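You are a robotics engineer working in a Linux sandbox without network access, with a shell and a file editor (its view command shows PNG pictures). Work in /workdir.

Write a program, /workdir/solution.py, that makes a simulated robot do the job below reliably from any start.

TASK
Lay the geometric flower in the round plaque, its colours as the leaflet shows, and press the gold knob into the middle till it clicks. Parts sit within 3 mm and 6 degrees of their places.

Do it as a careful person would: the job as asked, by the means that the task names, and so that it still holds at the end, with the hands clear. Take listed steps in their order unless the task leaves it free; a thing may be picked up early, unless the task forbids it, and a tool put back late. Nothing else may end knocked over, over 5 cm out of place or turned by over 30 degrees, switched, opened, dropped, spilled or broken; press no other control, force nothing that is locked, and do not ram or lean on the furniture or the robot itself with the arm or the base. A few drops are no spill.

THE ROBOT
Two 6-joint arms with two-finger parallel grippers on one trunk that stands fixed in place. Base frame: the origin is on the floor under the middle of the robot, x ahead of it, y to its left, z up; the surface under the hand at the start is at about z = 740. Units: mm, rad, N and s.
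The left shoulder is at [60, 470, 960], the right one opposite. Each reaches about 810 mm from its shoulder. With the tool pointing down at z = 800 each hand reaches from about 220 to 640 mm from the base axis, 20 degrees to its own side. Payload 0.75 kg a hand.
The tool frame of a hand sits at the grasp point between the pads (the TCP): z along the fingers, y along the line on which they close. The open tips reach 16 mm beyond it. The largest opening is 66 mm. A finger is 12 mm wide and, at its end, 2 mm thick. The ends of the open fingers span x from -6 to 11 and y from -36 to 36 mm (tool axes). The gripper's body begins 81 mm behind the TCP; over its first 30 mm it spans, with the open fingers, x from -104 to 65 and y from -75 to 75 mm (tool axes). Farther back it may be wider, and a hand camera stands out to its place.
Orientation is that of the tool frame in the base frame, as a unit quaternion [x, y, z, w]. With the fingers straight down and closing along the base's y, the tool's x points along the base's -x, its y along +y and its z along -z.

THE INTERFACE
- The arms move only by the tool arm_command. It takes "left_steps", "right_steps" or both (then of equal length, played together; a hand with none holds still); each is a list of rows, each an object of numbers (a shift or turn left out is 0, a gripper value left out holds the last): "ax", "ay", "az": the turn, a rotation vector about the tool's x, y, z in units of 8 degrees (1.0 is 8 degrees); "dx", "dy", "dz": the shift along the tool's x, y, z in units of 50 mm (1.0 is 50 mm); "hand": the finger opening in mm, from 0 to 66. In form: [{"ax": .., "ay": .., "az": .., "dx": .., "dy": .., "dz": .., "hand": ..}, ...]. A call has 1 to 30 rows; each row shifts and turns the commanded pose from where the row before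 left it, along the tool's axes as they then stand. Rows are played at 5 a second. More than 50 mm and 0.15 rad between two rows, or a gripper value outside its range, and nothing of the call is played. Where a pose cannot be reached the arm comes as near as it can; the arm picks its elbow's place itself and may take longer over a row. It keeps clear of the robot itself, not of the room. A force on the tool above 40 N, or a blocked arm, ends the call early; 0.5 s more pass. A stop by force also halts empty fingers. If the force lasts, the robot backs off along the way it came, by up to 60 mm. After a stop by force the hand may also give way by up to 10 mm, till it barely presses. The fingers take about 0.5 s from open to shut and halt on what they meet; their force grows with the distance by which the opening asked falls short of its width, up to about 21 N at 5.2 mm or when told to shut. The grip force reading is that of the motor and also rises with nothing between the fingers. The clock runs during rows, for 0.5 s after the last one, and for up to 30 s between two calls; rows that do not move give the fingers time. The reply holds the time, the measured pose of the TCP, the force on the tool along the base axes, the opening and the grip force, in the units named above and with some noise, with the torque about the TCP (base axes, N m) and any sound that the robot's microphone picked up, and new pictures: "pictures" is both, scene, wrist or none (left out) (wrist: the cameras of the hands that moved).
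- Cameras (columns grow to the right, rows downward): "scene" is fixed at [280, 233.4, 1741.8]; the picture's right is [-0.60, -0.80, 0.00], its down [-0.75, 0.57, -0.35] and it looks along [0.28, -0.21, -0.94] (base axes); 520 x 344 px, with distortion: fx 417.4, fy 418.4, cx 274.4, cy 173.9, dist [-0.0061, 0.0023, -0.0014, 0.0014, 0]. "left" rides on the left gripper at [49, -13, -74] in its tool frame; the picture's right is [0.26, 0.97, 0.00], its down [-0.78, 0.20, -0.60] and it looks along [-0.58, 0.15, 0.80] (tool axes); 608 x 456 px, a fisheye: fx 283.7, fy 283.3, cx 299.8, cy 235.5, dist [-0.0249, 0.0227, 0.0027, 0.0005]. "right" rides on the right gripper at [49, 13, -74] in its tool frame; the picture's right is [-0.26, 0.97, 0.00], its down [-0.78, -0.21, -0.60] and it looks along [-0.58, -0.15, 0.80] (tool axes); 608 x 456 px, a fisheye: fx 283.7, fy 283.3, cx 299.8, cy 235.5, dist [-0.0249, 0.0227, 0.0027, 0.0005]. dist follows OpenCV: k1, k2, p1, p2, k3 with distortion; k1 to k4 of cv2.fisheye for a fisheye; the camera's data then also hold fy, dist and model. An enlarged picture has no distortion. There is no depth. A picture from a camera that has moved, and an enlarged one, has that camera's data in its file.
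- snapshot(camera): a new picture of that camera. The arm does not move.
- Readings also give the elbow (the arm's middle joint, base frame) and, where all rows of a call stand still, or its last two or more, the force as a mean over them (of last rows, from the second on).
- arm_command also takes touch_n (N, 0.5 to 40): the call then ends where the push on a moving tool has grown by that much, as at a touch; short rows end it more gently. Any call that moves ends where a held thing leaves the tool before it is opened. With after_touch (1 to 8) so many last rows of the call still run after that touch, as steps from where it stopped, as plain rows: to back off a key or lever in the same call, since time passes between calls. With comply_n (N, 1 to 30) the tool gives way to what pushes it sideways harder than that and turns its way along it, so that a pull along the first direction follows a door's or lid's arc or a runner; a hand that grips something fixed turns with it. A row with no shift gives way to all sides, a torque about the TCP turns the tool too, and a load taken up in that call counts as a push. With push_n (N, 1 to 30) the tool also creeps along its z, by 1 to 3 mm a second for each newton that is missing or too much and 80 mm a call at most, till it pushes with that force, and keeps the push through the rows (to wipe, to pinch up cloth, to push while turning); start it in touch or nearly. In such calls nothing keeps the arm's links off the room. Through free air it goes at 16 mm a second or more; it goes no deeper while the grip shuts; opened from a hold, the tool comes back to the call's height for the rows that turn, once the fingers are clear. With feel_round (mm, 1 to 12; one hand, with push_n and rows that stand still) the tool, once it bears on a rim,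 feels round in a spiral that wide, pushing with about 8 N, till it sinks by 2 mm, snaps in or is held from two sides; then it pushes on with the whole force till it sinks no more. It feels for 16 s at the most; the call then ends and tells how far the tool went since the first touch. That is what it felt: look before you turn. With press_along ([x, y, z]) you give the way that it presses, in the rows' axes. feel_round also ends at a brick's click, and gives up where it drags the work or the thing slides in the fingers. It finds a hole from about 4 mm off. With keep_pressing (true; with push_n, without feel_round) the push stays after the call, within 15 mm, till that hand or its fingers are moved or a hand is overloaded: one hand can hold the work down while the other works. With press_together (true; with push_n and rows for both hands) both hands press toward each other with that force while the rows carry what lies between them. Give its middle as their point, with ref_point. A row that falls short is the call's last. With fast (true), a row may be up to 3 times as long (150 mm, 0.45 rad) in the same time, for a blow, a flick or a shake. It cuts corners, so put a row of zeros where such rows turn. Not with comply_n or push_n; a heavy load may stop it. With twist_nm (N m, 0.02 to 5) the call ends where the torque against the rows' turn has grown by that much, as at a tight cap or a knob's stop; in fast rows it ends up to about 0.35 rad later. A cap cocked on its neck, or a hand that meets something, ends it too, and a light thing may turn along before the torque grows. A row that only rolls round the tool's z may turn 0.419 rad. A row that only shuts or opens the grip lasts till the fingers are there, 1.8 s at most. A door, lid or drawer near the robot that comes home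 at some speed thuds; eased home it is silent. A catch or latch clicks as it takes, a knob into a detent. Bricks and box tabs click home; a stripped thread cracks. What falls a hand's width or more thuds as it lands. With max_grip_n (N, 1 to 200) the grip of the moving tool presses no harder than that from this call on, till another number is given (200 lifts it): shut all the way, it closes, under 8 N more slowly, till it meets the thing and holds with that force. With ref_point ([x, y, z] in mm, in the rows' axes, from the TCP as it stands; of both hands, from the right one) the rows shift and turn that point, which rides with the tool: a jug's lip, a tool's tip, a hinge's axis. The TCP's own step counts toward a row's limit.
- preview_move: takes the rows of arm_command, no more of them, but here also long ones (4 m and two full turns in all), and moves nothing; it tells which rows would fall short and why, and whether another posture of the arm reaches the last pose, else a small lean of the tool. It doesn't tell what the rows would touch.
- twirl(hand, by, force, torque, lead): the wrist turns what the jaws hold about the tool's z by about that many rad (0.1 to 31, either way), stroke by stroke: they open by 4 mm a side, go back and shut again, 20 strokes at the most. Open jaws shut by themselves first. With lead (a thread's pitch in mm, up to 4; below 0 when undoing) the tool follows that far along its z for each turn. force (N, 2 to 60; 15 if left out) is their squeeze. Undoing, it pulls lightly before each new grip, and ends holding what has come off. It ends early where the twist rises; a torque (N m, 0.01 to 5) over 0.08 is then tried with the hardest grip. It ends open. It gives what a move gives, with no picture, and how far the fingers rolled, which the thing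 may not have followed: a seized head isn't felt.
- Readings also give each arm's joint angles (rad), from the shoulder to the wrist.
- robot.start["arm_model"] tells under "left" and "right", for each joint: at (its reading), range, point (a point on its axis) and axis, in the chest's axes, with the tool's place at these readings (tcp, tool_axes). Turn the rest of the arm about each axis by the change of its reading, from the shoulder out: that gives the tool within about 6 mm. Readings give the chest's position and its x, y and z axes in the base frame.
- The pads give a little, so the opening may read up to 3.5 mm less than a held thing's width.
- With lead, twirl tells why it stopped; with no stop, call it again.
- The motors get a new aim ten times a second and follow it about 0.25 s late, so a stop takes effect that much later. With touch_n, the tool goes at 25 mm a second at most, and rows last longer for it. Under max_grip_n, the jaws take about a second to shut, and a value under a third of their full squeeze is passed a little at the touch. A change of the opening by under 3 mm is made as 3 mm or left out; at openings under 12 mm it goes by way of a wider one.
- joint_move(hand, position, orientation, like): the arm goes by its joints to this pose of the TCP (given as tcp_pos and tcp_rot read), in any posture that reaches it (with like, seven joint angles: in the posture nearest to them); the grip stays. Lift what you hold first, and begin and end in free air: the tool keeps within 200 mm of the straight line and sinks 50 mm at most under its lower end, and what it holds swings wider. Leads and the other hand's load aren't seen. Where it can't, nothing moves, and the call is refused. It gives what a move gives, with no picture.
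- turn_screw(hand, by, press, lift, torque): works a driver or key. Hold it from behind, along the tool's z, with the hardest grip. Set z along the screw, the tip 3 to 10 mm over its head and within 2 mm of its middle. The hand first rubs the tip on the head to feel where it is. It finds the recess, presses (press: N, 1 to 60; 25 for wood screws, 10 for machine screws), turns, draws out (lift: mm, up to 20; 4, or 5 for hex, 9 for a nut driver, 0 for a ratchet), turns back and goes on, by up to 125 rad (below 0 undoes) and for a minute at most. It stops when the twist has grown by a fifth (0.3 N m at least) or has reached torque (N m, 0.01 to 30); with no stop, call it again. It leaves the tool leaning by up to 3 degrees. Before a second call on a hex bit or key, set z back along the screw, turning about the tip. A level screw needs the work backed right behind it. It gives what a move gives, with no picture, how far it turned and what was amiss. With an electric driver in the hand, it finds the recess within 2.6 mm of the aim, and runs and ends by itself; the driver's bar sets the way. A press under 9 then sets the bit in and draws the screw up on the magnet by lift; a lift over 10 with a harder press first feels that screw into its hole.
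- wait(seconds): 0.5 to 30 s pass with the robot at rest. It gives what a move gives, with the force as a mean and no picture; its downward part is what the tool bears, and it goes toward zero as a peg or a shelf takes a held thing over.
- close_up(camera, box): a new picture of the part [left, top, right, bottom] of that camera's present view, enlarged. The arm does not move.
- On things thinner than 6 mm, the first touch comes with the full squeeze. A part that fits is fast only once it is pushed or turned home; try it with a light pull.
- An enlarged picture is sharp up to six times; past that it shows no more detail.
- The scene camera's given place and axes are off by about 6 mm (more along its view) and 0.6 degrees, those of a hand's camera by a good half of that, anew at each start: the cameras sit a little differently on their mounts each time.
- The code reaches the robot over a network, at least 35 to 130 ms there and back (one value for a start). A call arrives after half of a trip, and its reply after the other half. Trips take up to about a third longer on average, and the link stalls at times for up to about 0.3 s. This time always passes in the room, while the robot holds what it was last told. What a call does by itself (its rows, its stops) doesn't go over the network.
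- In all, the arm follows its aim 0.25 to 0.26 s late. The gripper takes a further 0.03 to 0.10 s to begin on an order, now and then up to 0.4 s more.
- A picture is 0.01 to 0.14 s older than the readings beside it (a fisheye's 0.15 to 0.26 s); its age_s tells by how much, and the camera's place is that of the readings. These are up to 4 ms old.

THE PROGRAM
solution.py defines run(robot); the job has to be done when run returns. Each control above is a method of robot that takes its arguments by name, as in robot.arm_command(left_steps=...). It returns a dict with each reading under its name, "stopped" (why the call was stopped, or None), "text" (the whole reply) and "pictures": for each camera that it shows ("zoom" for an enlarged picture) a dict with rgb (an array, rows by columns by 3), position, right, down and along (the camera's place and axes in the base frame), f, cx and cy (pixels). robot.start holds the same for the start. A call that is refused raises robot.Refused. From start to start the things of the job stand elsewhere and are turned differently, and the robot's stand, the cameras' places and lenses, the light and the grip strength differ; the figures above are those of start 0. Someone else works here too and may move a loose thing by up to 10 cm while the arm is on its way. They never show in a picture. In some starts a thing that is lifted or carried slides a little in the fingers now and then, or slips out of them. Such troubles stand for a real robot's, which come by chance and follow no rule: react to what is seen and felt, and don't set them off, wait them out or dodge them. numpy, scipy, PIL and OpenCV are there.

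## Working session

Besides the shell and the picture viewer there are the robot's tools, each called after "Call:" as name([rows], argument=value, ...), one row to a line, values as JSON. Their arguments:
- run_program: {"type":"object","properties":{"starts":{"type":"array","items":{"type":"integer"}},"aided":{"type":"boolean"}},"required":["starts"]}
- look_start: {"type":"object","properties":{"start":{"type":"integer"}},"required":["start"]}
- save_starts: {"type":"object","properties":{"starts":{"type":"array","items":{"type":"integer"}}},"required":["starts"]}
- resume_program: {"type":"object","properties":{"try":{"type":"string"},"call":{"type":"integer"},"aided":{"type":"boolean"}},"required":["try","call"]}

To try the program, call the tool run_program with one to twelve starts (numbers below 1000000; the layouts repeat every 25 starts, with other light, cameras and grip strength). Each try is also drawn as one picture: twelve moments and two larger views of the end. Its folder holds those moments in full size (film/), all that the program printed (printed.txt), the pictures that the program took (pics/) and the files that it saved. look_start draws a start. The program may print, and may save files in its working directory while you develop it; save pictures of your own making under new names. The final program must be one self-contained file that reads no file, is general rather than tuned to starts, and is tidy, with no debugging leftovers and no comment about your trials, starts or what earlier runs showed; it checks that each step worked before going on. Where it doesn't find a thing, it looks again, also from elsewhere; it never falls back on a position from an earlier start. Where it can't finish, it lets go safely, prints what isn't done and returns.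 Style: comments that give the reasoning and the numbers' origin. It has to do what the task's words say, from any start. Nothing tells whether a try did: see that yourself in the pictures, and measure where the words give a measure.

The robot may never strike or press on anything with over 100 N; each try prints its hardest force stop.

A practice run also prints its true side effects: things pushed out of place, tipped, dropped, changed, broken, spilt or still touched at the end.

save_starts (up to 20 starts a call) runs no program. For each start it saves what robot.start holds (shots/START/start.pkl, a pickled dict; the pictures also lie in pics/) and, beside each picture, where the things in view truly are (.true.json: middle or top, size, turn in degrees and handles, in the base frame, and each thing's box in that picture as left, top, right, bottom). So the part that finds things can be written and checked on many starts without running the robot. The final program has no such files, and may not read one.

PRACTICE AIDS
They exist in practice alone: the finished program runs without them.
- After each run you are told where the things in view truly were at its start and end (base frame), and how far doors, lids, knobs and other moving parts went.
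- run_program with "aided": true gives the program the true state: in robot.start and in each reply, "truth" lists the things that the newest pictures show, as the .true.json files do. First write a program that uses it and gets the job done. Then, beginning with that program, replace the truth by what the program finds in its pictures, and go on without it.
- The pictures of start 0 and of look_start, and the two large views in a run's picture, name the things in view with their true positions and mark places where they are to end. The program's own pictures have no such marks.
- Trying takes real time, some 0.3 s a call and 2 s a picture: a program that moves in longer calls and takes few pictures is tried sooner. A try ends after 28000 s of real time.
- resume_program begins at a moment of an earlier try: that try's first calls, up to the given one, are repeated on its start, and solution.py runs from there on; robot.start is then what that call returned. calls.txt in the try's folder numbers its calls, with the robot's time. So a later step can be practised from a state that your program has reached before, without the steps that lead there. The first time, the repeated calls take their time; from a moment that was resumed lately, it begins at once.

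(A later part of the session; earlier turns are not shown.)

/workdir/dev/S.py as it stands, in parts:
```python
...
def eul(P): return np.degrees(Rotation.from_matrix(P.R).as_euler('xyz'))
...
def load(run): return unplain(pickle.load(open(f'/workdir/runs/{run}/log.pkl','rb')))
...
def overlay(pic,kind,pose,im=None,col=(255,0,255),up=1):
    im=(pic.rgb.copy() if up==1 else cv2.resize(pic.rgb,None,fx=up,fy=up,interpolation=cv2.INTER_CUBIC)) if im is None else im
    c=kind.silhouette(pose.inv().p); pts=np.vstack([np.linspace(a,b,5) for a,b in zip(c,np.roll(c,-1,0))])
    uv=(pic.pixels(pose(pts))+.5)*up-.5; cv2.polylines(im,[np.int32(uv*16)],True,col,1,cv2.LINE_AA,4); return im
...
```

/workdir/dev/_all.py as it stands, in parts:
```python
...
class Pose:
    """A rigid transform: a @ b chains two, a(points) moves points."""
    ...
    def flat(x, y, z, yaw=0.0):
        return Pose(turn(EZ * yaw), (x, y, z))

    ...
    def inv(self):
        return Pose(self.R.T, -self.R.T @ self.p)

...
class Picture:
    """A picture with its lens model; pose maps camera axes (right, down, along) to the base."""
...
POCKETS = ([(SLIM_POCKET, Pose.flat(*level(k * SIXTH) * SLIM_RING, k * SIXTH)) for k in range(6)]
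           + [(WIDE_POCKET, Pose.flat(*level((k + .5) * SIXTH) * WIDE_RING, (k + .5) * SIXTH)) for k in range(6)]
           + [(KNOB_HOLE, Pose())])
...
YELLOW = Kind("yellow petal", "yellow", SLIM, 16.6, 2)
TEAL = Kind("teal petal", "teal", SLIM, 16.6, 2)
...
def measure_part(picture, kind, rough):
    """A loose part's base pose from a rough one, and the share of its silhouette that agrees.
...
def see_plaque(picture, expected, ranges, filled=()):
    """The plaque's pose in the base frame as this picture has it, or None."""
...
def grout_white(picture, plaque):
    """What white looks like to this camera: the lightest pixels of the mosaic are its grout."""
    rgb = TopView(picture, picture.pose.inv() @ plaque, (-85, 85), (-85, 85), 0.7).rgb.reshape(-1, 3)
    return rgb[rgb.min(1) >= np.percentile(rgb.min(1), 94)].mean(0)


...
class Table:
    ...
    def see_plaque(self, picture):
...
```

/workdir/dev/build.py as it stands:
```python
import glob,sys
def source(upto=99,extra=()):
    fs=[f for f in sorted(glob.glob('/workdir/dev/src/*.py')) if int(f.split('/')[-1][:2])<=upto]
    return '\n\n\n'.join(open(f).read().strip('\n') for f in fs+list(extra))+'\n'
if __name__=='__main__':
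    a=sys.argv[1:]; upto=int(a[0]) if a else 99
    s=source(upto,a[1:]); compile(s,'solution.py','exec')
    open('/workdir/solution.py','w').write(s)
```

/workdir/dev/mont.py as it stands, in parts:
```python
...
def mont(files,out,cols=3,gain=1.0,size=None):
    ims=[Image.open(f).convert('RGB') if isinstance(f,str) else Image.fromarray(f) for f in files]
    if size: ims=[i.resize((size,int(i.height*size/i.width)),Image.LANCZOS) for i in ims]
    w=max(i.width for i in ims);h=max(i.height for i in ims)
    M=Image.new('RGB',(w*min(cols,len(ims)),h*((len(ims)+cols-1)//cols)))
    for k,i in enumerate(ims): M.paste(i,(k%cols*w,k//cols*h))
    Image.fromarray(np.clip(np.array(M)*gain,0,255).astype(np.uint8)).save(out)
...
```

```bash
cd /workdir/dev; cat src/65_grasp* src/70_job* src/75_slide*
```

```text
TIP_HEIGHT = 8.5
# Points of an open finger, from its pad outward: it tapers from 9 mm to 3 mm over its last 26 mm.
FINGER = np.array([(x, y, z) for x in (-7, 2, 11) for z, thick in ((16, 3), (8, 5), (0, 7), (-10, 9)) for y in (0, thick)], float)


def grasp_pose(kind, flip, pitch):
    """The tool in a part's frame: pads on its flats, leaning along its length."""
    R = turn(EY * pitch) @ tool_axes(flip)
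    return Pose(R, EZ * (TIP_HEIGHT + 1.5 * kind.round + 3 * abs(math.sin(pitch))) - R @ FINGERTIP)


class Grasp:
    """A way to take a part: the tool in the part's frame as it comes, and once the pads have squared the part."""

    def __init__(self, kind, flip, pitch, yaw, twist, roll, gap):
        self.key, self.lengthwise = (flip, pitch), yaw != 0 and not kind.round
        self.hold = Pose(turn(EZ * yaw * self.lengthwise)) @ grasp_pose(kind, flip, pitch)
        extent = (lifted(kind.outline) @ turn(EZ * (yaw + twist)))[:, 1]
        self.width, self.opening = np.ptp(extent), min(66.0, np.ptp(extent) + 2 * gap)
        middle = level(yaw + twist + math.pi / 2) * (extent.max() + extent.min()) / 2
        R = turn(EZ * (yaw + twist)) @ turn(EX * roll) @ grasp_pose(kind, flip, pitch).R
        self.approach = Pose(R, self.hold(FINGERTIP) + middle - R @ FINGERTIP)
        self.cost = 3 * pitch ** 2 + 4 * abs(twist) + 7 * abs(roll) + 3 * self.lengthwise + 0.15 * (8 - gap)


def all_grasps(kind):
    """A petal turns square between closing pads from 20 degrees off. Its pointed ends give no such hold."""
    if kind is KNOB:
        ways = [(yaw, 0, 0) for yaw in np.arange(9) * math.pi / 9]
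    else:
        ways = ([(0, twist, roll) for twist in (0, -0.17, 0.17, -0.35, 0.35) for roll in (0, -0.17, 0.17)]
                + [(math.pi / 2, 0, roll) for roll in (0, -0.12, 0.12)])
    grasps = [Grasp(kind, flip, pitch, *way, gap)
              for flip in (0, math.pi) for pitch in np.radians(np.arange(-48, 49, 4)) for way in ways for gap in (8, 4.5)]
    return sorted(grasps, key=lambda grasp: grasp.cost)


def body_is_clear(tool, top):
    return tool(GRIPPER_BODY)[:, 2].min() > top


def finger_room(tool, opening, parts):
    """Least sideways distance between the open fingers and these parts."""
    points = tool(np.vstack([(FINGER + [0, opening / 2, 0]) * [1, side, 1] for side in (-1, 1)]))
    room = 99.0
    for kind, pose in parts:
        local = pose.inv()(points)
        local = local[local[:, 2] < kind.height + 4]
        room = ((local[:, None, :2] - kind.outline) * kind.normals).sum(2).max(1).min(initial=room)
    return room


class Seat:
    """A part's way into a pocket: pointed end first, like a foot into a shoe.

    The pocket leaves 0.5 mm a side, and the arm comes to rest about 1 mm from where it is sent. But held
    back by 4 mm, a dipped point has over 2 mm of room a side; pushed forward, it is centred by the pocket's
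    corner, and as the part comes level its sides follow.
    """

    def __init__(self, kind, index, yaw, nose):
        self.index, self.nose = index, nose
        self.place = POCKETS[index][1] @ Pose.flat(0, 0, 0, yaw)
        self.length = (kind.outline[:, 0] * nose).max()
        # With the point 4.5 mm deep, the part's widest place then meets the rim.
        self.tilt = min(0.15, 4.5 / (self.length + 5))
        self.back = 3.0 if kind.round else 4.0

    def pose(self, tilt, back, depth):
        """The part in the plaque's frame, with these shares of the tilt and of the way back, and its point so deep."""
        point = Pose(turn(EY * self.nose * self.tilt * tilt), [self.nose * (self.length - self.back * back), 0, -depth])
        return self.place @ point @ Pose(p=[-self.nose * self.length, 0, 0])


def all_seats(kind, index):
    """The knob may go in at each sixth of a turn: the fingers then stand between the petals' points."""
    if kind.turns == 1:
        return [Seat(kind, index, 0, -1)]
    turns = 6 if kind is KNOB else 2
    return [Seat(kind, index, k * 2 * math.pi / turns, nose) for k in range(turns) for nose in (-1, 1)]


def strain(arm, tool):
    """The cost of a nearly straight elbow, with which the arm follows its aim badly."""
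    return 0.02 * max(0, arm.stretch(tool) - 570)


def best_seat(arm, plaque, seats, hold):
    """The seat that a part, held like this, can be brought into with the hand most upright; or None."""
    best = None, 9.0
    for seat in seats:
        tools = [plaque @ seat.pose(*stage) @ hold for stage in ((1, 1, 3), (0, 0, POCKET_DEPTH))]
        cost = max(math.pi - tool.tilt + strain(arm, tool) for tool in tools) + 0.05 * abs(arm.roll(tools[1]))
        if cost < best[1] and all(body_is_clear(tool, PLAQUE_Z + 20) and arm.reaches(tool, 0.06) for tool in tools):
            best = seat, cost
    return best[0]


def choose_grasp(arm, kind, pose, others, plaque, seats):
    """The cheapest grasp, and whether it leads straight into a seat. If not, the part has to be laid down nearer."""
    leads, best = {}, (None, False, 99.0)
    others = [(k, p) for k, p in others if np.linalg.norm(p.p - pose.p) < 90]
    for grasp in kind.grasps:
        if grasp.cost >= best[2]:
            break
        tool = pose @ grasp.approach
        if not (body_is_clear(tool, TABLE_Z + 28) and arm.reaches(tool, 0.03)):
            continue
        if not grasp.lengthwise and grasp.key not in leads:
            leads[grasp.key] = best_seat(arm, plaque, seats, grasp.hold) is not None
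        direct = not grasp.lengthwise and leads[grasp.key]
        cost = grasp.cost + (0 if direct else 3) + strain(arm, tool) + 0.6 * max(0, 4 - finger_room(tool, grasp.opening, others))
        if cost < best[2]:
            best = grasp, direct, cost
    return best


for _kind in KINDS:
    _kind.grasps = all_grasps(_kind)
CARRY_Z = PLAQUE_Z + 38
CLOSE_VIEW = [170, 70, 430, 330]
NO_FORCE = np.zeros(3)


def raised(pose, z):
    """A tool pose moved straight up or down so that its fingertips are at this height."""
    return pose.shifted(EZ * (z - pose(FINGERTIP)[2]))


def apart(a, b):
    return np.linalg.norm(a[:2] - b[:2])


def segment_distances(points, a, b):
    s = np.clip((points - a) @ (b - a) / ((b - a) @ (b - a) + 1e-9), 0, 1)
    return np.linalg.norm(points - a - s[:, None] * (b - a), axis=1)


class Table:
    """The arms, the cameras, and what is known of the things on the table."""

    def __init__(self, robot):
        self.robot = robot
        self.arms = self.left, self.right = Arm(robot, "left"), Arm(robot, "right")
        self.scene = SceneCamera(robot)
        self.parked = set()
        self.plaque, self.wood = None, None
        self.loose, self.seated = [], {}

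    def lift(self, arm):
        if arm.pose(FINGERTIP)[2] < CARRY_Z - 4:
            arm.steer(raised(arm.pose, CARRY_Z), step=12)

    def park(self, arm, choice=0):
        if arm in self.parked and not choice:
            return
        self.lift(arm)
        home = parking_poses(arm, self.scene.whole.pose.p)[choice]
        # Never lower than the start on the way: beside the table there may be furniture.
        arm.play(arm.route(arm.aim, home.shifted(EZ * max(0, arm.aim.p[2] - home.p[2])), 45) + [home], rest=2)
        self.parked.add(arm)

    def unpark(self, arm):
        if arm in self.parked:
            self.parked.remove(arm)
            point = np.array([380, 0.6 * arm.shoulder[1], 940])
            arm.move(Pose(tool_axes(arm.bearing(point)), point), step=45, rest=2)

    def use(self, arm):
        """Clear the way for this arm."""
        self.park(self.right if arm is self.left else self.left)
        self.unpark(arm)
        return arm

    def travel(self, arm, pose, grip=None):
        """Over everything on the table to a point above this pose."""
        self.lift(arm)
        arm.steer(raised(pose, max(pose(FINGERTIP)[2], CARRY_Z)), step=35, grip=grip)

    def survey(self):
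        for arm in self.arms:
            self.park(arm)
        plaque = self.scene.plaque(self.plaque, self.seated)
        if plaque is None:
            raise Trouble("the plaque is not in sight")
        self.plaque, self.wood = plaque, self.scene.wood(plaque)
        self.loose = [(kind, pose) for kind, pose in self.scene.parts()
                      if all(apart(pose.p, plaque(POCKETS[k][1].p)) > 12 for k in self.seated)]

    def support(self, point):
        """Height of what a loose part lies on, to within 6 mm."""
        return PLAQUE_Z - 2 if apart(point, self.plaque.p) < PLAQUE_RADIUS else TABLE_Z + 5

    def find(self, picture, kind, rough, reach):
        """The part's pose as a hand's camera sees it, or None."""
        xs, ys = (rough.p[k] + np.array([-reach - 40, reach + 40]) for k in (0, 1))
        spotted = [pose for other, pose, _ in spot_parts(picture, kind.colour, xs, ys, self.support(rough.p))
                   if other is kind and apart(pose.p, rough.p) < reach]
        for start in [rough] + sorted(spotted, key=lambda pose: apart(pose.p, rough.p)):
            pose, share = measure_part(picture, kind, start)
            note('find', kind.name, f1(pose.p), f1(eul(pose)), f2(share))
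            if share > (0.6 if kind is KNOB else 0.72):
                return pose
        keep('lost', pic=picture, name=kind.name, rough=rough)
        raise Trouble(f"a {kind.name} is not where it was seen")

    def see_plaque(self, picture):
        plaque = see_plaque(picture, self.plaque, (0, 25), self.seated)
        if plaque is None:
            keep('noplaque', pic=picture, plaque=self.plaque, seated=list(self.seated))
            raise Trouble("the plaque is not where it was seen")
        self.plaque = flattened(plaque)
        return plaque
def working_place(table):
    """Where the plaque should lie for the arms to reach all pockets, with a free way there."""
    obstacles = np.vstack([table.wood] + [pose(lifted(kind.outline))[:, :2] for kind, pose in table.loose])

    def cost(goal):
        gap = segment_distances(obstacles, table.plaque.p[:2], goal).min(initial=999) - PLAQUE_RADIUS
        far = max(apart(goal, table.left.shoulder) + SLIM_RING + 20, apart(goal, table.right.shoulder) + WIDE_RING)
        return far + 2 * max(0, 14 - gap)

    return min((np.array([x, y], float) for x in range(362, 400, 6) for y in range(-60, 70, 5)), key=cost)


def tips_at(arm, tips, travel):
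    """A pose with the fingertips at a point, from which they can also be moved by travel.

    The hand's narrow camera side faces the other hand.
    """
    far = max((tips, tips + travel), key=lambda p: apart(p, arm.shoulder))
    pose = arm.reaching(far + EZ * 16, np.sign(arm.shoulder[1]) * math.pi / 2, 0.08)
    return pose.shifted(tips - pose(FINGERTIP))


def draw_in(table, goal):
    """Draw the plaque to a goal with the closed fingertips of each hand in an outer pocket."""
    plaque, arms = table.plaque, table.arms
    travel = np.r_[goal - plaque.p[:2], 0]
    spots = {k: POCKETS[k][1]([8, 0, 0]) for k in range(6, 12) if k not in table.seated}
    pairs = [(a, b) for a in spots for b in spots if (plaque(spots[a]) - plaque(spots[b]))[1] > 150]
    if not pairs:
        raise Trouble("the plaque has no free pockets to be drawn by")
    pair = min(pairs, key=lambda pair: sum(apart(plaque(spots[k]), arm.shoulder) for k, arm in zip(pair, arms)))
    for k, arm in zip(pair, arms):
        table.unpark(arm)
        table.travel(arm, tips_at(arm, plaque(spots[k]) + EZ * 50, travel), grip=66)
    for k, arm in zip(pair, arms):
        arm.steer(tips_at(arm, plaque(spots[k]) + EZ * 25, travel))
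        seen = table.see_plaque(arm.look())
        if apart(seen.p, plaque.p) > 20:
            raise Trouble("the plaque has been moved")
        rim = tips_at(arm, seen(spots[k]), travel)
        arm.steer(rim.shifted(EZ * 6), grip=0)
        arm.steer(rim.shifted(-EZ * POCKET_DEPTH), force=-2 * EZ, step=5)
        if arm.pose.p[2] > rim.p[2] - 3:
            raise Trouble("the fingers missed the plaque's pocket")
    slide(arms, travel + 8 * unit(travel))


def slide(arms, travel):
    """Move both hands by the same way against the plaque's friction, about 15 N.

    One arm alone is too soft across its plane for that; two brace each other. They still trail,
    so each stroke adds what is missing. The load is taken off before the fingers are lifted.
    """
    def middle():
        return sum(arm.pose(FINGERTIP) for arm in arms) / len(arms) * [1, 1, 0]

    start, way, length = middle(), unit(travel), np.linalg.norm(travel)
    for _ in range(int(length / 20) + 5):
        done = (middle() - start) @ way
        note('slide', f1(middle()), [(f1(a.pose(FINGERTIP)[2]), f1(a.lag), f1(a.force)) for a in arms])
        if done > length - 3 or max(np.linalg.norm(arm.lag) for arm in arms) > 55:
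            break
        stroke = start + way * min(length, done + 30) - middle()
        play({arm: [arm.aim.shifted(stroke * k / 3) for k in (1, 2, 3)] for arm in arms}, rest=2)
    play({arm: arm.route(arm.aim, arm.read.shifted(-3 * way), 15) for arm in arms}, rest=2)
    play({arm: [arm.aim.shifted(EZ * z) for z in (15, 30, 45, 60)] for arm in arms})
```

```bash
cd /workdir/dev; cat src/80_lay*; ls /workdir/runs/017_start4 /workdir/runs/017_start10; head -c 3000 /workdir/runs/017_start4/printed.txt; echo; head -c 2000 /workdir/runs/017_start10/printed.txt
```

```text
def same_turn(kind, pose, yaw):
    """The same part, with its frame turned by its symmetry to lie nearest to this yaw."""
    off = wrap(yaw - pose.yaw)
    return pose @ Pose.flat(0, 0, 0, off if kind is KNOB else off - wrap(off, 2 * math.pi / kind.turns))


def pick(table, arm, kind, pose, grasp):
    """Take a part and lift it; returns its pose in the tool's frame, as far as the approach tells."""
    table.travel(arm, pose @ grasp.approach, 66)
    arm.steer((pose @ grasp.approach).shifted(EZ * 22), step=12)
    seen = same_turn(kind, table.find(arm.look(), kind, pose, 15), pose.yaw)
    if abs(wrap(seen.yaw - pose.yaw)) > 0.25:
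        raise Trouble(f"a {kind.name} has been turned")
    target = seen @ grasp.approach
    arm.steer(target.shifted(EZ * 14), grip=grasp.opening)
    arm.steer(target, step=5)
    note('pick err', f1(arm.pose.p - target.p))
    if np.linalg.norm(arm.pose.p - target.p) > 1.8:
        arm.steer(target, force=NO_FORCE)
        note('pick err', f1(arm.pose.p - target.p))
    if arm.pose.p[2] > target.p[2] + 3.5:
        raise Trouble(f"a finger came down on something beside a {kind.name}")
    middle = arm.pose.inv()(seen([0, 0, TIP_HEIGHT]))
    arm.set_grip(0)
    note('width', arm.width)
    if not kind.width - 5 < arm.width < (60 if grasp.lengthwise else kind.width + 3):
        raise Trouble(f"the fingers did not close on a {kind.name}")
    table.lift(arm)
    R = grasp.hold.R.T
    return Pose(R, (middle * [1, grasp.lengthwise, 1]) - R @ EZ * TIP_HEIGHT)


def check_grip(arm, kind):
    if arm.width < kind.width - 5:
        raise Trouble(f"a {kind.name} slipped out of the fingers")


def see_held(arm, kind, expected):
    check_grip(arm, kind)
    picture = arm.look(CLOSE_VIEW)
    held, share = measure_held(picture, kind, expected)
    note('held', f1(held.p), f1((expected.inv() @ held).p), f1(eul(expected.inv() @ held)), f2(share))
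    keep('held', pic=picture, name=kind.name, expected=expected, held=held, share=share)
    return held if share > 0.5 else expected


def insert(table, arm, kind, held, seat):
    """Bring a held part to the floor of its pocket. Returns its pose in the hand, and whether it went in."""
    def tool(*stage):
        return plaque @ seat.pose(*stage) @ held.inv()

    def part():
        return (plaque @ seat.place).inv() @ arm.pose @ held

    def point():
        return part()([seat.nose * seat.length, 0, 0]) - [seat.nose * seat.length, 0, 0]

    def hover(height, slack):
        for _ in range(4):
            note('hover', f1(point()), f1(eul(part())))
            if apart(arm.pose.p, tool(1, 1, -height).p) < slack:
                return True
            arm.steer(tool(1, 1, -height))
        return apart(arm.pose.p, tool(1, 1, -height).p) < slack + 0.7

    plaque = table.plaque
    table.travel(arm, tool(1, 1, -20))
    held, plaque = see_held(arm, kind, held), table.see_plaque(arm.look())
    if not hover(18, 4):
        return held, False
    arm.steer(tool(1, 1, -4))
    plaque = table.see_plaque(arm.look())
    if not hover(4, 1.3):
        return held, False
    ahead = (plaque @ seat.place).R[:, 0] * seat.nose
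    arm.steer(tool(1, 1, min(3.5, seat.tilt * seat.length)), force=NO_FORCE, step=3)
    note('dip  ', f1(point()), f1(eul(part())), f1(arm.force))
    if point()[2] > -1.2:
        arm.steer(tool(1, 1, 3), force=-1.5 * EZ)
        note('dip  ', f1(point()), f1(eul(part())), f1(arm.force))
    arm.steer(tool(1, 0, 4), force=2.5 * ahead - 1.5 * EZ, step=2)
    note('ahead', f1(point()), f1(eul(part())), f1(arm.force))
    for down in (3, 6):
        arm.steer(tool(0.75, 0, 5), tool(0.5, 0, POCKET_DEPTH), force=2.5 * ahead - down * EZ, step=2)
        note('half ', f1(point()), f1(part().p), f1(eul(part())), f1(arm.force))
        if apart(point(), NO_FORCE) > 3.5:
            return held, False
        if part().p[2] < -3:
            break
    arm.steer(tool(0.25, 0, POCKET_DEPTH), tool(0, 0, POCKET_DEPTH), force=ahead - 5 * EZ)
    note('level', f1(part().p), f1(eul(part())), f1(arm.force))
    return held, part().p[2] < -3.5


def let_go(table, arm, width):
    """Take the load off the arm, so that it doesn't spring aside, open a little, and rise."""
    arm.steer(arm.pose, force=NO_FORCE)
    arm.set_grip(min(66, width + 6))
    table.lift(arm)


def is_seated(table, arm, kind, seat):
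    arm.set_grip(66)
    picture = arm.look()
    place = table.see_plaque(picture) @ seat.place
    pose, share = measure_part(picture, kind.sunk, place)
    off = place.inv() @ pose
    note('seated', f1(off.p), f1(eul(off)), f2(share))
    keep('seated', pic=picture, name=kind.name, place=place, plaque=table.plaque, seated=list(table.seated) + [seat.index])
    return share > 0.5 and np.linalg.norm(off.p[:2]) < 2.5 and off.p[2] < 3 and off.tilt < 0.1


def free_spots(table, arm):
    """Bare places on the table near an arm, nearest to the hand first."""
    spots = [np.array([x, y * np.sign(arm.shoulder[1]), TABLE_Z]) for x in range(280, 420, 25) for y in range(170, 440, 25)]
    spots = [spot for spot in spots
             if apart(spot, table.plaque.p) > PLAQUE_RADIUS + 60 and apart(spot, arm.shoulder) > 330
             and np.linalg.norm(table.wood - spot[:2], axis=1).min(initial=99) > 40
             and all(apart(spot, pose.p) > 75 for _, pose in table.loose)]
    return sorted(spots, key=lambda spot: apart(spot, arm.pose.p))


def put_down(table, arm, kind, held):
    """Lay the held part where the arm can take it with an upright hand."""
    yaw = (arm.pose @ held).yaw
    for spot in free_spots(table, arm):
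        for spin in (0, -0.5, 0.5, -1, 1):
            pose = Pose.flat(*spot, yaw + spin + arm.bearing(spot) - arm.bearing(arm.pose.p))
            tool = pose @ held.inv()
            if arm.reaches(tool, 0.06) and body_is_clear(tool, TABLE_Z + 20):
                table.travel(arm, tool)
                arm.steer(tool.shifted(EZ * 8))
                arm.steer(tool, force=-2 * EZ, step=4)
                check_grip(arm, kind)
                let_go(table, arm, arm.width)
                table.loose.append((kind, pose))
                return
    raise Trouble(f"there is no room to lay a {kind.name} down")


def lay(table, kind, pockets):
    """Bring one loose part of a kind into one of these pockets, or else nearer."""
    arm = table.use(table.right if kind.turns == 1 else table.left)
    parts = [pose for other, pose in table.loose if other is kind]
    if not parts:
        raise Trouble(f"no loose {kind.name} is in sight")
    rough = min(parts, key=lambda pose: apart(pose.p, arm.shoulder))
    table.loose = [(other, pose) for other, pose in table.loose if pose is not rough]
    table.travel(arm, arm.reaching(rough.p + EZ * 70, None, 0.03), 66)
    pose = table.find(arm.look(), kind, rough, 40)
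    plans = []
    # The far pockets leave least choice of grasp, so they get the near parts, which leave most.
    for rank, index in enumerate(sorted(pockets, key=lambda k: -apart(table.plaque(POCKETS[k][1].p), arm.shoulder))):
        seats = all_seats(kind, index)
        grasp, direct, cost = choose_grasp(arm, kind, pose, table.loose, table.plaque, seats)
        plans.append((cost + 0.5 * rank, grasp, direct, seats))
    cost, grasp, direct, seats = min(plans, key=lambda plan: plan[0])
    if grasp is None:
        raise Trouble(f"a {kind.name} lies out of reach")
    note('PLAN', kind.name, 'pocket', seats[0].index, 'direct', direct, 'lengthwise', grasp.lengthwise, f2(grasp.key), 'cost', f1(cost), 'opening', f1(grasp.opening))
    held = pick(table, arm, kind, pose, grasp)
    if direct:
        seat = best_seat(arm, table.plaque, seats, grasp.hold)
        for _ in range(3):
            held, sunk = insert(table, arm, kind, held, seat)
            note('INSERT', kind.name, seat.index, 'nose', seat.nose, sunk)
            if sunk:
                if kind is KNOB:
                    press_test(table, arm, held, seat)
                let_go(table, arm, kind.width)
                if not is_seated(table, arm, kind, seat):
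                    raise Trouble(f"a {kind.name} does not lie in its pocket")
                table.seated[seat.index] = kind
                return
    put_down(table, arm, kind, held)
/workdir/runs/017_start10:
calls.txt
film
film.png
pics
printed.txt
solution.py

/workdir/runs/017_start4:
calls.txt
film
film.png
pics
printed.txt
solution.py
TROUBLE the plaque is not where it was seen
TROUBLE the plaque is not where it was seen
TROUBLE the plaque is not where it was seen
plaque [482.0, -58.5, 762.0] goal [362. -15.] 13
plaque [371.0, -6.5, 762.0] -108.3 219.2
TROUBLE 159 a yellow petal does not lie in its pocket

plaque [565.9, 48.6, 762.0] goal [362.  20.] 13
plaque [418.1, 63.4, 762.0] -65.4 134.8
TROUBLE 182 a teal petal does not lie in its pocket
```

```bash
cd /workdir/runs/017_start4; sed -n 1,75p calls.txt | cut -c1-170; ls pics | head -100 | grep png | tr '\n' ' '
```

```text
1 3.0 s arm_command
2 5.9 s arm_command
3 6.0 s snapshot
4 6.3 s close_up
5 6.5 s snapshot
6 6.6 s close_up
7 7.0 s close_up
8 7.3 s close_up
9 9.7 s arm_command
10 12.3 s arm_command
11 12.4 s snapshot
12 17.4 s arm_command
13 17.6 s snapshot
14 22.6 s arm_command
15 22.7 s snapshot
16 27.7 s arm_command
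17 27.8 s snapshot
18 31.8 s arm_command
19 31.9 s snapshot
20 35.5 s arm_command
21 35.6 s snapshot
22 37.4 s arm_command
23 40.4 s arm_command
24 40.5 s snapshot
25 41.9 s arm_command
26 46.0 s arm_command
27 48.3 s arm_command
28 50.7 s arm_command
29 50.9 s snapshot
30 55.9 s arm_command
31 56.0 s snapshot
32 61.0 s arm_command
33 61.1 s snapshot
34 66.1 s arm_command
35 66.2 s snapshot
36 70.2 s arm_command
37 70.3 s snapshot
38 73.9 s arm_command
39 74.0 s snapshot
40 76.4 s arm_command
41 79.5 s arm_command
42 79.6 s snapshot
43 81.6 s arm_command
44 85.2 s arm_command
45 85.4 s snapshot
46 85.7 s close_up
47 85.8 s snapshot
48 86.0 s close_up
49 86.4 s close_up
50 86.7 s close_up
51 89.1 s arm_command
52 91.5 s arm_command
53 91.7 s snapshot
54 96.7 s arm_command
55 96.8 s snapshot
56 101.8 s arm_command
57 102.0 s snapshot
58 107.0 s arm_command
59 107.1 s snapshot
60 111.1 s arm_command
61 111.4 s snapshot
62 114.9 s arm_command
63 115.1 s snapshot
64 117.4 s arm_command
65 120.5 s arm_command
66 120.6 s snapshot
67 122.6 s arm_command
68 126.2 s arm_command
69 126.4 s snapshot
70 126.7 s close_up
71 126.9 s snapshot
72 127.0 s close_up
73 127.4 s close_up
74 127.7 s close_up
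75 130.2 s arm_command
000_left.png 000_right.png 000_scene.png 004_scene.png 005_zoom.png 006_scene.png 007_zoom.png 008_zoom.png 009_zoom.png 013_left.png 016_left.png 019_left.png 022_left.png 024_left.png 027_left.png 030_left.png 037_right.png 040_right.png 043_right.png 046_right.png 048_right.png 051_right.png 055_right.png 059_scene.png 060_zoom.png 061_scene.png 062_zoom.png 063_zoom.png 064_zoom.png 068_right.png 071_right.png 074_right.png 076_right.png 079_right.png 081_right.png 085_right.png 089_scene.png 090_zoom.png 091_scene.png 092_zoom.png 093_zoom.png 094_zoom.png 097_right.png 10006_left.png 10009_left.png 10015_zoom.png 10016_left.png 1001_zoom.png 10020_left.png 10027_zoom.png 
```

```bash
cd /workdir/runs; cat ../dev/mont.py; ls 017_start4/pics | wc -l; python3 - <<'E'
import os,re
for d in ('017_start4','017_start10'):
    n=0
    for f in os.listdir(d+'/pics'):
        m=re.match(r'(\d+)_',f)
        if m and int(m.group(1))>420: os.remove(d+'/pics/'+f); n+=1
    print(d,n)
E
du -sh .
```

```text
import sys,numpy as np
from PIL import Image
def mont(files,out,cols=3,gain=1.0,size=None):
    ims=[Image.open(f).convert('RGB') if isinstance(f,str) else Image.fromarray(f) for f in files]
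    if size: ims=[i.resize((size,int(i.height*size/i.width)),Image.LANCZOS) for i in ims]
    w=max(i.width for i in ims);h=max(i.height for i in ims)
    M=Image.new('RGB',(w*min(cols,len(ims)),h*((len(ims)+cols-1)//cols)))
    for k,i in enumerate(ims): M.paste(i,(k%cols*w,k//cols*h))
    Image.fromarray(np.clip(np.array(M)*gain,0,255).astype(np.uint8)).save(out)
if __name__=='__main__': mont(sys.argv[3:],'/workdir/dev/m.png',int(sys.argv[1]),float(sys.argv[2]))
9146
017_start4 8886
017_start10 8890
1.3G	.
```

```bash
cd /workdir/runs/017_start4/pics; python3 /workdir/dev/mont.py 2 1.3 051_right.png 055_right.png 030_left.png 004_scene.png
```

```text
(no output)
```

View /workdir/dev/m.png

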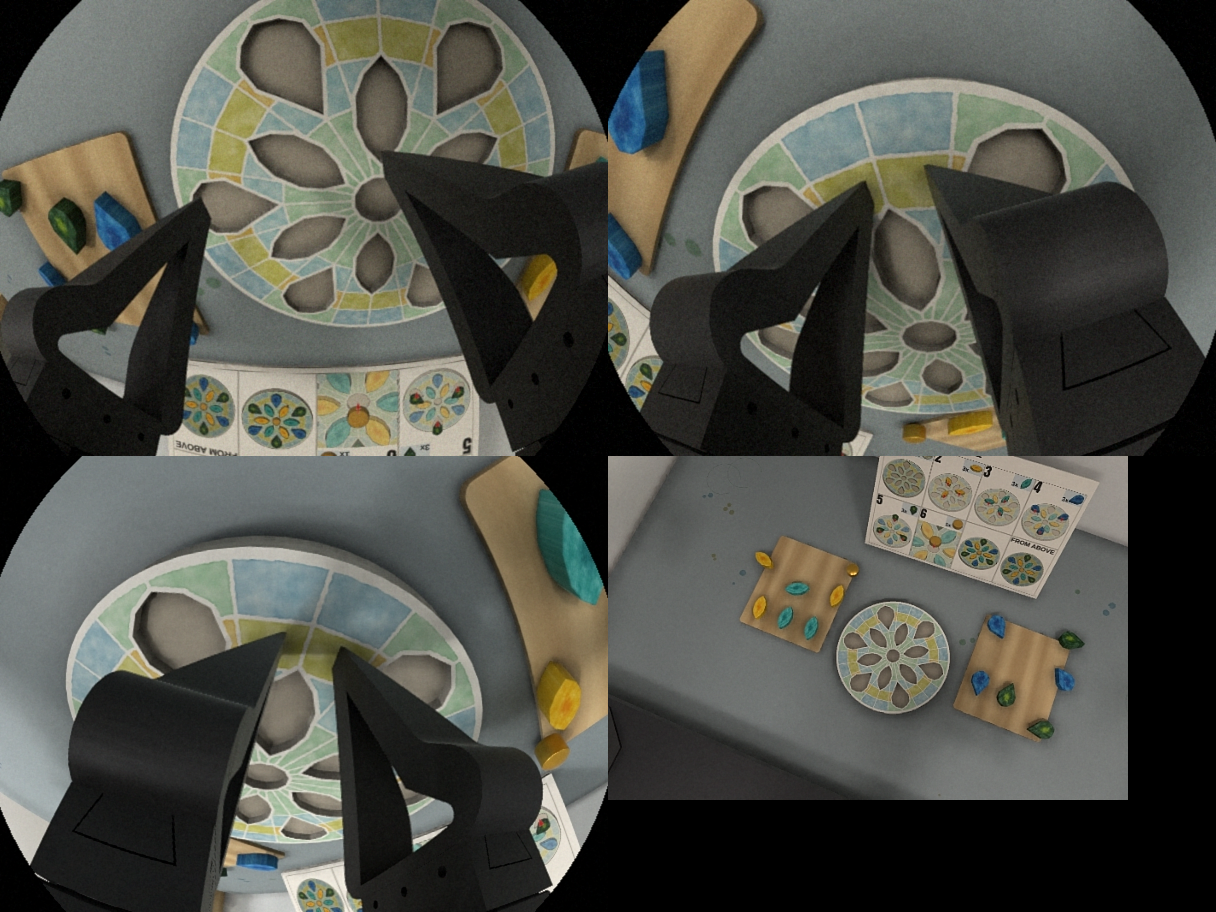

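```bash
cd /workdir/dev; cat ../runs/017_start4/pics/055_right.json; echo; cat >> S.py <<'E'
def pic_file(path, white=None):
    d=json.load(open(path[:-4]+'.json')); d['rgb']=np.array(Image.open(path).convert('RGB')); return Picture(d,white)
E
cat > d1.py <<'E'
from S import *
import S
S.note=lambda *a: print(*a)
P='/workdir/runs/017_start4/pics/'
exp=Pose.flat(482,-58.5,762,0.0)
for f in ('037_right','040_right','043_right','046_right','048_right','051_right','055_right','085_right','030_left'):
    print(f); p=pic_file(P+f+'.png'); s=see_plaque(p,exp,(30,))
E
python3 d1.py
```

```text
{"position": [403.8, -157.9, 854.0], "right": [-0.7255, 0.6882, -0.0004], "down": [0.5485, 0.5787, 0.6036], "along": [0.4157, 0.4377, -0.7973], "f": 283.7, "cx": 299.8, "cy": 235.5, "fy": 283.3, "dist": [-0.0249, 0.0227, 0.0027, 0.0005], "model": "fisheye", "age_s": 0.18}
037_right
plaque 30 528 [-0.1, 13.3, 10.2] [4.2, 0.5, 0.9]
040_right
plaque 30 539 [-3.6, 17.6, 3.9] [3.6, 1.3, 1.1]
043_right
plaque 30 572 [1.9, 7.1, 7.5] [3.9, 0.2, 0.4]
046_right
plaque 30 554 [7.4, 14.9, 11.4] [4.6, 0.8, 1.0]
048_right
plaque 30 491 [4.0, 7.7, 10.5] [4.5, 0.5, 0.2]
051_right
plaque 30 529 [-1.4, 11.0, 7.7] [4.0, 0.4, 0.9]
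055_right
plaque 30 69 [3.9, 4.2, 4.1] [1.5, 2.5, 0.4]
085_right
plaque 30 75 [3.8, 4.3, 4.8] [1.8, 2.0, 0.4]
030_left
plaque 30 259 [10.4, 12.7, -1.0] [2.0, 0.7, 2.0]
```

```bash
cd /workdir/runs/017_start10; sed -n 40,110p calls.txt | cut -c1-100 | tr '\n' ';'; ls pics | grep png | sort -n | head -120 | tr '\n' ' '; ls film
```

```text
40 73.3 s arm_command;41 76.3 s arm_command;42 76.4 s snapshot;43 77.7 s arm_command;44 81.6 s arm_command;45 81.7 s snapshot;46 82.0 s close_up;47 82.1 s snapshot;48 82.2 s close_up;49 82.5 s close_up;50 82.8 s close_up;51 85.2 s arm_command;52 90.3 s arm_command;53 92.5 s arm_command;54 97.5 s arm_command;55 99.3 s arm_command;56 99.4 s snapshot;57 101.2 s arm_command;58 103.0 s arm_command;59 104.8 s arm_command;60 104.9 s snapshot;61 106.8 s arm_command;62 108.6 s arm_command;63 110.2 s arm_command;64 111.8 s arm_command;65 113.4 s arm_command;66 115.0 s arm_command;67 116.6 s arm_command;68 118.2 s arm_command;69 119.8 s arm_command;70 121.4 s arm_command;71 123.2 s arm_command;72 124.6 s arm_command;73 128.8 s arm_command;74 130.2 s arm_command;75 134.8 s arm_command;76 134.9 s snapshot;77 135.1 s close_up;78 135.3 s snapshot;79 135.4 s close_up;80 135.8 s close_up;81 136.0 s close_up;82 138.4 s arm_command;83 140.8 s arm_command;84 140.9 s snapshot;85 143.1 s arm_command;86 144.7 s arm_command;87 144.8 s snapshot;88 146.5 s arm_command;89 148.3 s arm_command;90 149.5 s arm_command;91 151.7 s arm_command;92 155.3 s arm_command;93 155.4 s close_up;94 155.6 s snapshot;95 157.4 s arm_command;96 157.5 s snapshot;97 159.0 s arm_command;98 160.4 s arm_command;99 162.2 s arm_command;100 164.0 s arm_command;101 165.6 s arm_command;102 167.4 s arm_command;103 169.0 s arm_command;104 170.4 s arm_command;105 172.2 s arm_command;106 174.2 s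 arm_command;107 175.4 s arm_command;108 175.5 s snapshot;109 179.0 s arm_command;110 179.1 s snapshot;000_left.png 000_right.png 000_scene.png 004_scene.png 005_zoom.png 006_scene.png 007_zoom.png 008_zoom.png 009_zoom.png 013_left.png 016_left.png 019_left.png 022_left.png 024_left.png 027_left.png 031_left.png 037_right.png 040_right.png 043_right.png 046_right.png 048_right.png 051_right.png 054_right.png 058_scene.png 059_zoom.png 060_scene.png 061_zoom.png 062_zoom.png 063_zoom.png 071_left.png 076_right.png 096_scene.png 097_zoom.png 098_scene.png 099_zoom.png 100_zoom.png 101_zoom.png 104_left.png 108_left.png 115_zoom.png 116_left.png 118_left.png 132_left.png 135_left.png 138_left.png 147_zoom.png 148_left.png 150_left.png 162_left.png 164_left.png 168_left.png 175_zoom.png 176_left.png 178_left.png 190_left.png 192_left.png 195_left.png 202_zoom.png 203_left.png 205_left.png 215_left.png 218_scene.png 219_zoom.png 220_scene.png 221_zoom.png 222_zoom.png 223_zoom.png 226_left.png 229_left.png 236_zoom.png 237_left.png 239_left.png 247_zoom.png 248_left.png 250_left.png 262_zoom.png 263_left.png 265_left.png 279_left.png 282_left.png 289_zoom.png 290_left.png 292_left.png 304_zoom.png 305_left.png 307_left.png 314_zoom.png 315_left.png 317_left.png 331_left.png 334_left.png 341_zoom.png 342_left.png 344_left.png 351_zoom.png 352_left.png 354_left.png 362_zoom.png 363_left.png 365_left.png 379_left.png 382_left.png 388_zoom.png 389_left.png 391_left.png 399_zoom.png 400_left.png 402_left.png 409_zoom.png 410_left.png 412_left.png 00_0s.png
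01_437s.png
02_1551s.png
03_2882s.png
04_5349s.png
05_7284s.png
06_8948s.png
07_12178s.png
08_16575s.png
09_20354s.png
10_23744s.png
11_26737s.png
```

```bash
cd /workdir/runs/017_start10/pics; python3 /workdir/dev/mont.py 2 1.3 058_scene.png 096_scene.png 071_left.png 076_right.png 215_left.png 205_left.png
```

```text
(no output)
```

View /workdir/dev/m.png

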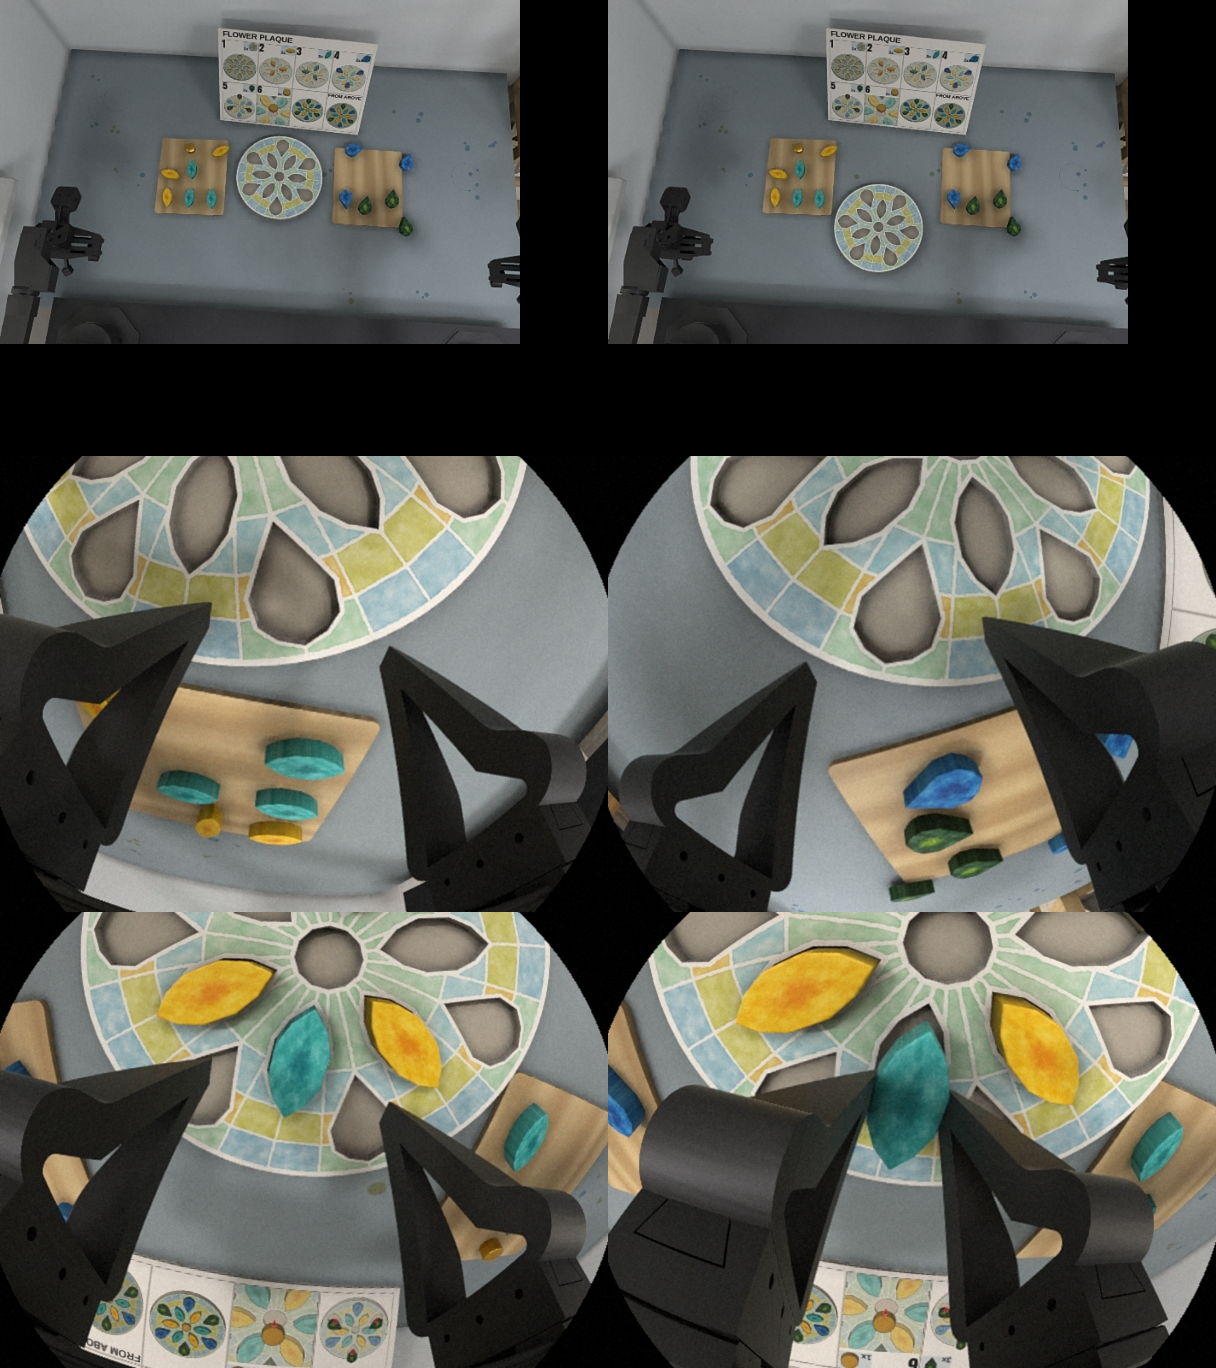

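```bash
cd /workdir/dev; grep -h slide ../runs/017_start13/notes.txt; grep -h -E "seated|calib|dq" ../runs/017_start13/notes.txt; cat > d2.py <<'E'
from S import *
import S
S.note=lambda *a: print(*a)
P='/workdir/runs/017_start10/pics/'
p=pic_file(P+'013_left.png'); s=see_plaque(p,Pose.flat(560,45,762,-1.6),(30,)); white=grout_white(p,s); print(white)
p=pic_file(P+'215_left.png',white); s=see_plaque(p,Pose.flat(414,60,762,-1.14),(30,))
ims=[]
for k in range(6):
    place=s@POCKETS[k][1]
    for kind in (YELLOW,TEAL):
        pose,share=measure_part(p,kind.sunk,place); off=place.inv()@pose
        if share>0.3:
            print(k,kind.name,off.p,eul(off),share); im=overlay(p,kind.sunk,p.pose.inv()@pose,up=3); im=overlay(p,kind.sunk,p.pose.inv()@place,im,(0,0,255),up=3); ims.append(im[50:750,400:1400])
mont(ims,'m.png',2,1.2,size=700)
E
python3 d2.py
```

```text
62 slide [459.1, -6.4, 0.0] [(754.8, [1.4, -3.4, 7.5], [0.8, -0.6, 5.1]), (754.9, [-0.9, 3.1, 7.8], [-5.3, -4.9, 7.1])]
63 slide [443.9, -6.5, 0.0] [(755.2, [15.1, 0.8, 7.8], [11.9, -8.2, 4.0]), (755.5, [14.5, 0.9, 8.4], [12.4, 9.3, 3.5])]
64 slide [414.7, -7.8, 0.0] [(755.4, [16.1, 1.0, 8.0], [10.9, -7.5, 4.4]), (755.6, [15.4, 0.9, 8.6], [10.7, 8.2, 2.9])]
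65 slide [387.3, -8.8, 0.0] [(755.9, [19.0, 1.5, 8.5], [11.3, -6.6, 4.4]), (755.8, [17.8, 0.9, 8.9], [12.0, 7.4, 2.9])]
66 slide [358.2, -10.1, 0.0] [(755.8, [20.2, 1.7, 8.4], [10.7, -6.7, 4.4]), (756.1, [18.5, 0.8, 9.3], [11.5, 6.7, 3.6])]
67 slide [331.1, -11.0, 0.0] [(756.3, [23.1, 1.8, 8.9], [11.8, -6.1, 5.8]), (756.4, [21.5, 0.8, 9.7], [11.8, 6.6, 5.3])]
68 slide [303.1, -11.8, 0.0] [(756.4, [24.6, 2.0, 9.0], [11.1, -5.6, 4.7]), (756.4, [23.9, 1.1, 9.8], [11.8, 5.2, 6.4])]
25 left dq [-1.28, -0.15, 0.17, 3.03, -0.53, 1.08] shift [-1.9, 1.5, -2.6] cam [0.24, 0.06, -0.0] [0.1, 2.3, 0.3] res [0.5, 0.7, 0.7, 0.6, 0.6, 0.3] pressed 14.4 [156.7, 160.5, 155.1]
43 right dq [-0.6, -0.6, 0.63, 0.87, -1.03, 2.79] shift [-6.8, 5.3, -3.6] cam [-0.01, 0.2, 0.0] [0.2, -0.8, -6.1] res [1.0, 1.1, 0.8, 0.5, 0.7, 0.3] pressed 22.0 [154.9, 160.9, 149.9]
103 seated [-1.0, 0.2, 0.7] [-0.1, -0.0, 1.2] 0.86
127 seated [1.3, -0.0, 2.0] [-3.7, -1.6, 1.1] 0.94
152 seated [0.3, -0.6, -0.7] [-0.0, -0.0, -0.3] 0.94
178 seated [-0.5, 0.2, -0.8] [-0.0, -0.1, 0.8] 0.82
203 seated [-0.7, -0.0, -0.9] [0.0, 0.0, -0.2] 0.83
226 seated [-1.0, 0.3, 1.1] [0.0, 0.0, 1.1] 0.86
253 seated [-0.7, 0.2, 0.4] [-0.1, 0.3, 0.2] 0.9
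278 seated [-0.6, 0.4, -0.8] [0.1, 0.1, 1.0] 0.87
306 seated [-0.9, -0.2, 1.0] [-0.1, 0.2, -0.6] 0.95
333 seated [-0.6, -0.0, -1.5] [0.0, 0.4, 0.1] 1.0
357 seated [-0.4, -0.2, -1.7] [0.2, -0.2, 1.1] 0.97
383 seated [-0.4, 0.1, -0.9] [-0.0, 0.2, 0.4] 1.0
434 seated [0.2, 0.0, -0.0] [0.6, -1.8, -20.6] 0.88
plaque 30 503 [-9.4, 5.0, -2.3] [-1.3, 0.4, -1.1]
[160.29 162.52 153.4 ]
plaque 30 391 [-9.0, 2.4, 2.0] [-0.9, 0.9, -0.5]
   fits ([0.1, -0.2, -0.2], [-2.2, -0.7, -0.3], 0.88) 0.78
0 yellow petal [-0.61  0.16  0.85] [-1.36 -1.56  0.15] 0.875
   fits ([0.0, 0.0, 0.0], [0.0, 0.0, 0.0], 0.0) 0.0
   fits ([0.0, 0.0, 0.0], [0.0, 0.0, 0.0], 0.0) 0.0
   fits ([0.2, -0.7, 0.1], [-6.6, 3.2, -0.7], 0.95) 0.8
1 teal petal [-0.35 -0.42 -0.87] [-6.9   2.06 -0.17] 0.9545454545454546
   fits ([0.3, 0.1, -0.4], [1.3, -2.9, -0.2], 0.91) 0.83
2 yellow petal [-0.42 -0.16  0.78] [ 0.12 -3.22 -0.61] 0.9090909090909091
   fits ([0.0, 0.0, 0.0], [0.0, 0.0, 0.0], 0.0) 0.0
   fits ([0.0, 0.0, 0.0], [0.0, 0.0, 0.0], 0.0) 0.0
   fits ([0.0, 0.0, 0.0], [0.0, 0.0, 0.0], 0.0) 0.0
   fits ([0.0, 0.0, 0.0], [0.0, 0.0, 0.0], 0.0) 0.0
   fits ([0.0, 0.0, 0.0], [0.0, 0.0, 0.0], 0.0) 0.0
   fits ([0.0, 0.0, 0.0], [0.0, 0.0, 0.0], 0.0) 0.0
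   fits ([0.0, 0.0, 0.0], [0.0, 0.0, 0.0], 0.0) 0.0
```

```bash
cd /workdir/runs; sed -n '/PLAN gold/,$p' 017_start13/notes.txt | grep -v -E "^[0-9]+ +(fits|plaque)" | cut -c1-200 | tail -60; grep -h TEXT 01[1-7]*/notes.txt | cut -d' ' -f3- | cut -c1-160 | sed 's/[0-9.]\+/N/g' | sort | uniq -c | sort -rn | head
```

```text
387 PLAN gold knob pocket 12 direct True lengthwise False [3.14, 0.21] cost 0.2 opening 44.0
391 find gold knob [651.5, 168.9, 743.9] [-0.0, -0.0, -7.8] 0.67
392 TEXT ['left hand out of reach, approached as far as the arm can: row 2 (row 2: joint 2 at its end (1 is at the shoulder); short by 4.0 mm and 0.087 rad)']
392 TROUBLE a hand fell short of its way
397 scene plaque 606 [361.9, -15.0, 764.3] [0.1, 0.1, -93.9]
404 find gold knob [652.8, 168.9, 742.3] [-2.3, -7.3, 11.1] 0.65
404 PLAN gold knob pocket 12 direct True lengthwise False [0.0, 0.35] cost 0.4 opening 44.0
408 find gold knob [648.6, 169.9, 746.1] [0.0, 0.0, -4.7] 1.0
410 pick err [-1.6, 0.4, -2.6]
411 pick err [0.5, -0.0, 0.9]
412 width 26.3
415 held [-5.1, 1.2, 27.7] [0.3, 1.2, -0.8] [1.7, -0.2, 4.8] 0.9
416 hover [3.3, 1.8, 23.5] [0.9, -8.3, 4.5]
418 hover [2.2, 0.1, 2.7] [-0.1, -8.3, 0.3]
419 dip   [1.4, 0.5, -2.9] [-0.1, -8.5, 0.3] [0.2, -2.5, 1.0]
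420 ahead [0.0, 1.1, -3.0] [0.0, -8.3, -0.2] [1.6, -6.9, -1.8]
421 half  [-0.9, 1.1, -5.2] [-0.9, 1.0, -4.2] [-0.1, -4.0, -0.4] [-4.0, 0.2, 5.5]
422 level [-0.8, 1.3, -5.4] [0.1, 0.1, -0.1] [-2.6, 1.2, 7.0]
422 INSERT gold knob 12 nose -1 True
423 press 6 [-0.8, 1.2, -5.9] [-2.5, 4.8, 7.8] 26.3
424 press 10 [-0.2, 1.5, -6.3] [-2.3, 5.0, 12.9] 26.3
425 TEXT ['heard: snap']
425 press 14 [0.4, 1.2, -7.6] [-1.0, 2.8, 15.3] 26.3
426 press 18 [0.2, 1.1, -9.7] [-1.6, 5.6, 18.6] 26.3
427 press 22 [0.9, 1.1, -11.9] [-1.3, 4.6, 20.1] 26.5
428 press 26 [1.1, 1.2, -12.6] [-1.6, 5.6, 22.8] 26.5
429 press 30 [1.4, 1.3, -12.7] [-4.1, 8.3, 27.1] 26.5
434 seated [0.2, 0.0, -0.0] [0.6, -1.8, -20.6] 0.88
438 scene plaque 591 [361.9, -15.0, 764.3] [0.1, 0.2, -93.9]
      1 ['left hand out of reach, approached as far as the arm can: row N (row N: joint N at its end (N is at the shoulder); short by N mm and N rad)']
      1 ['heard: snap']
```

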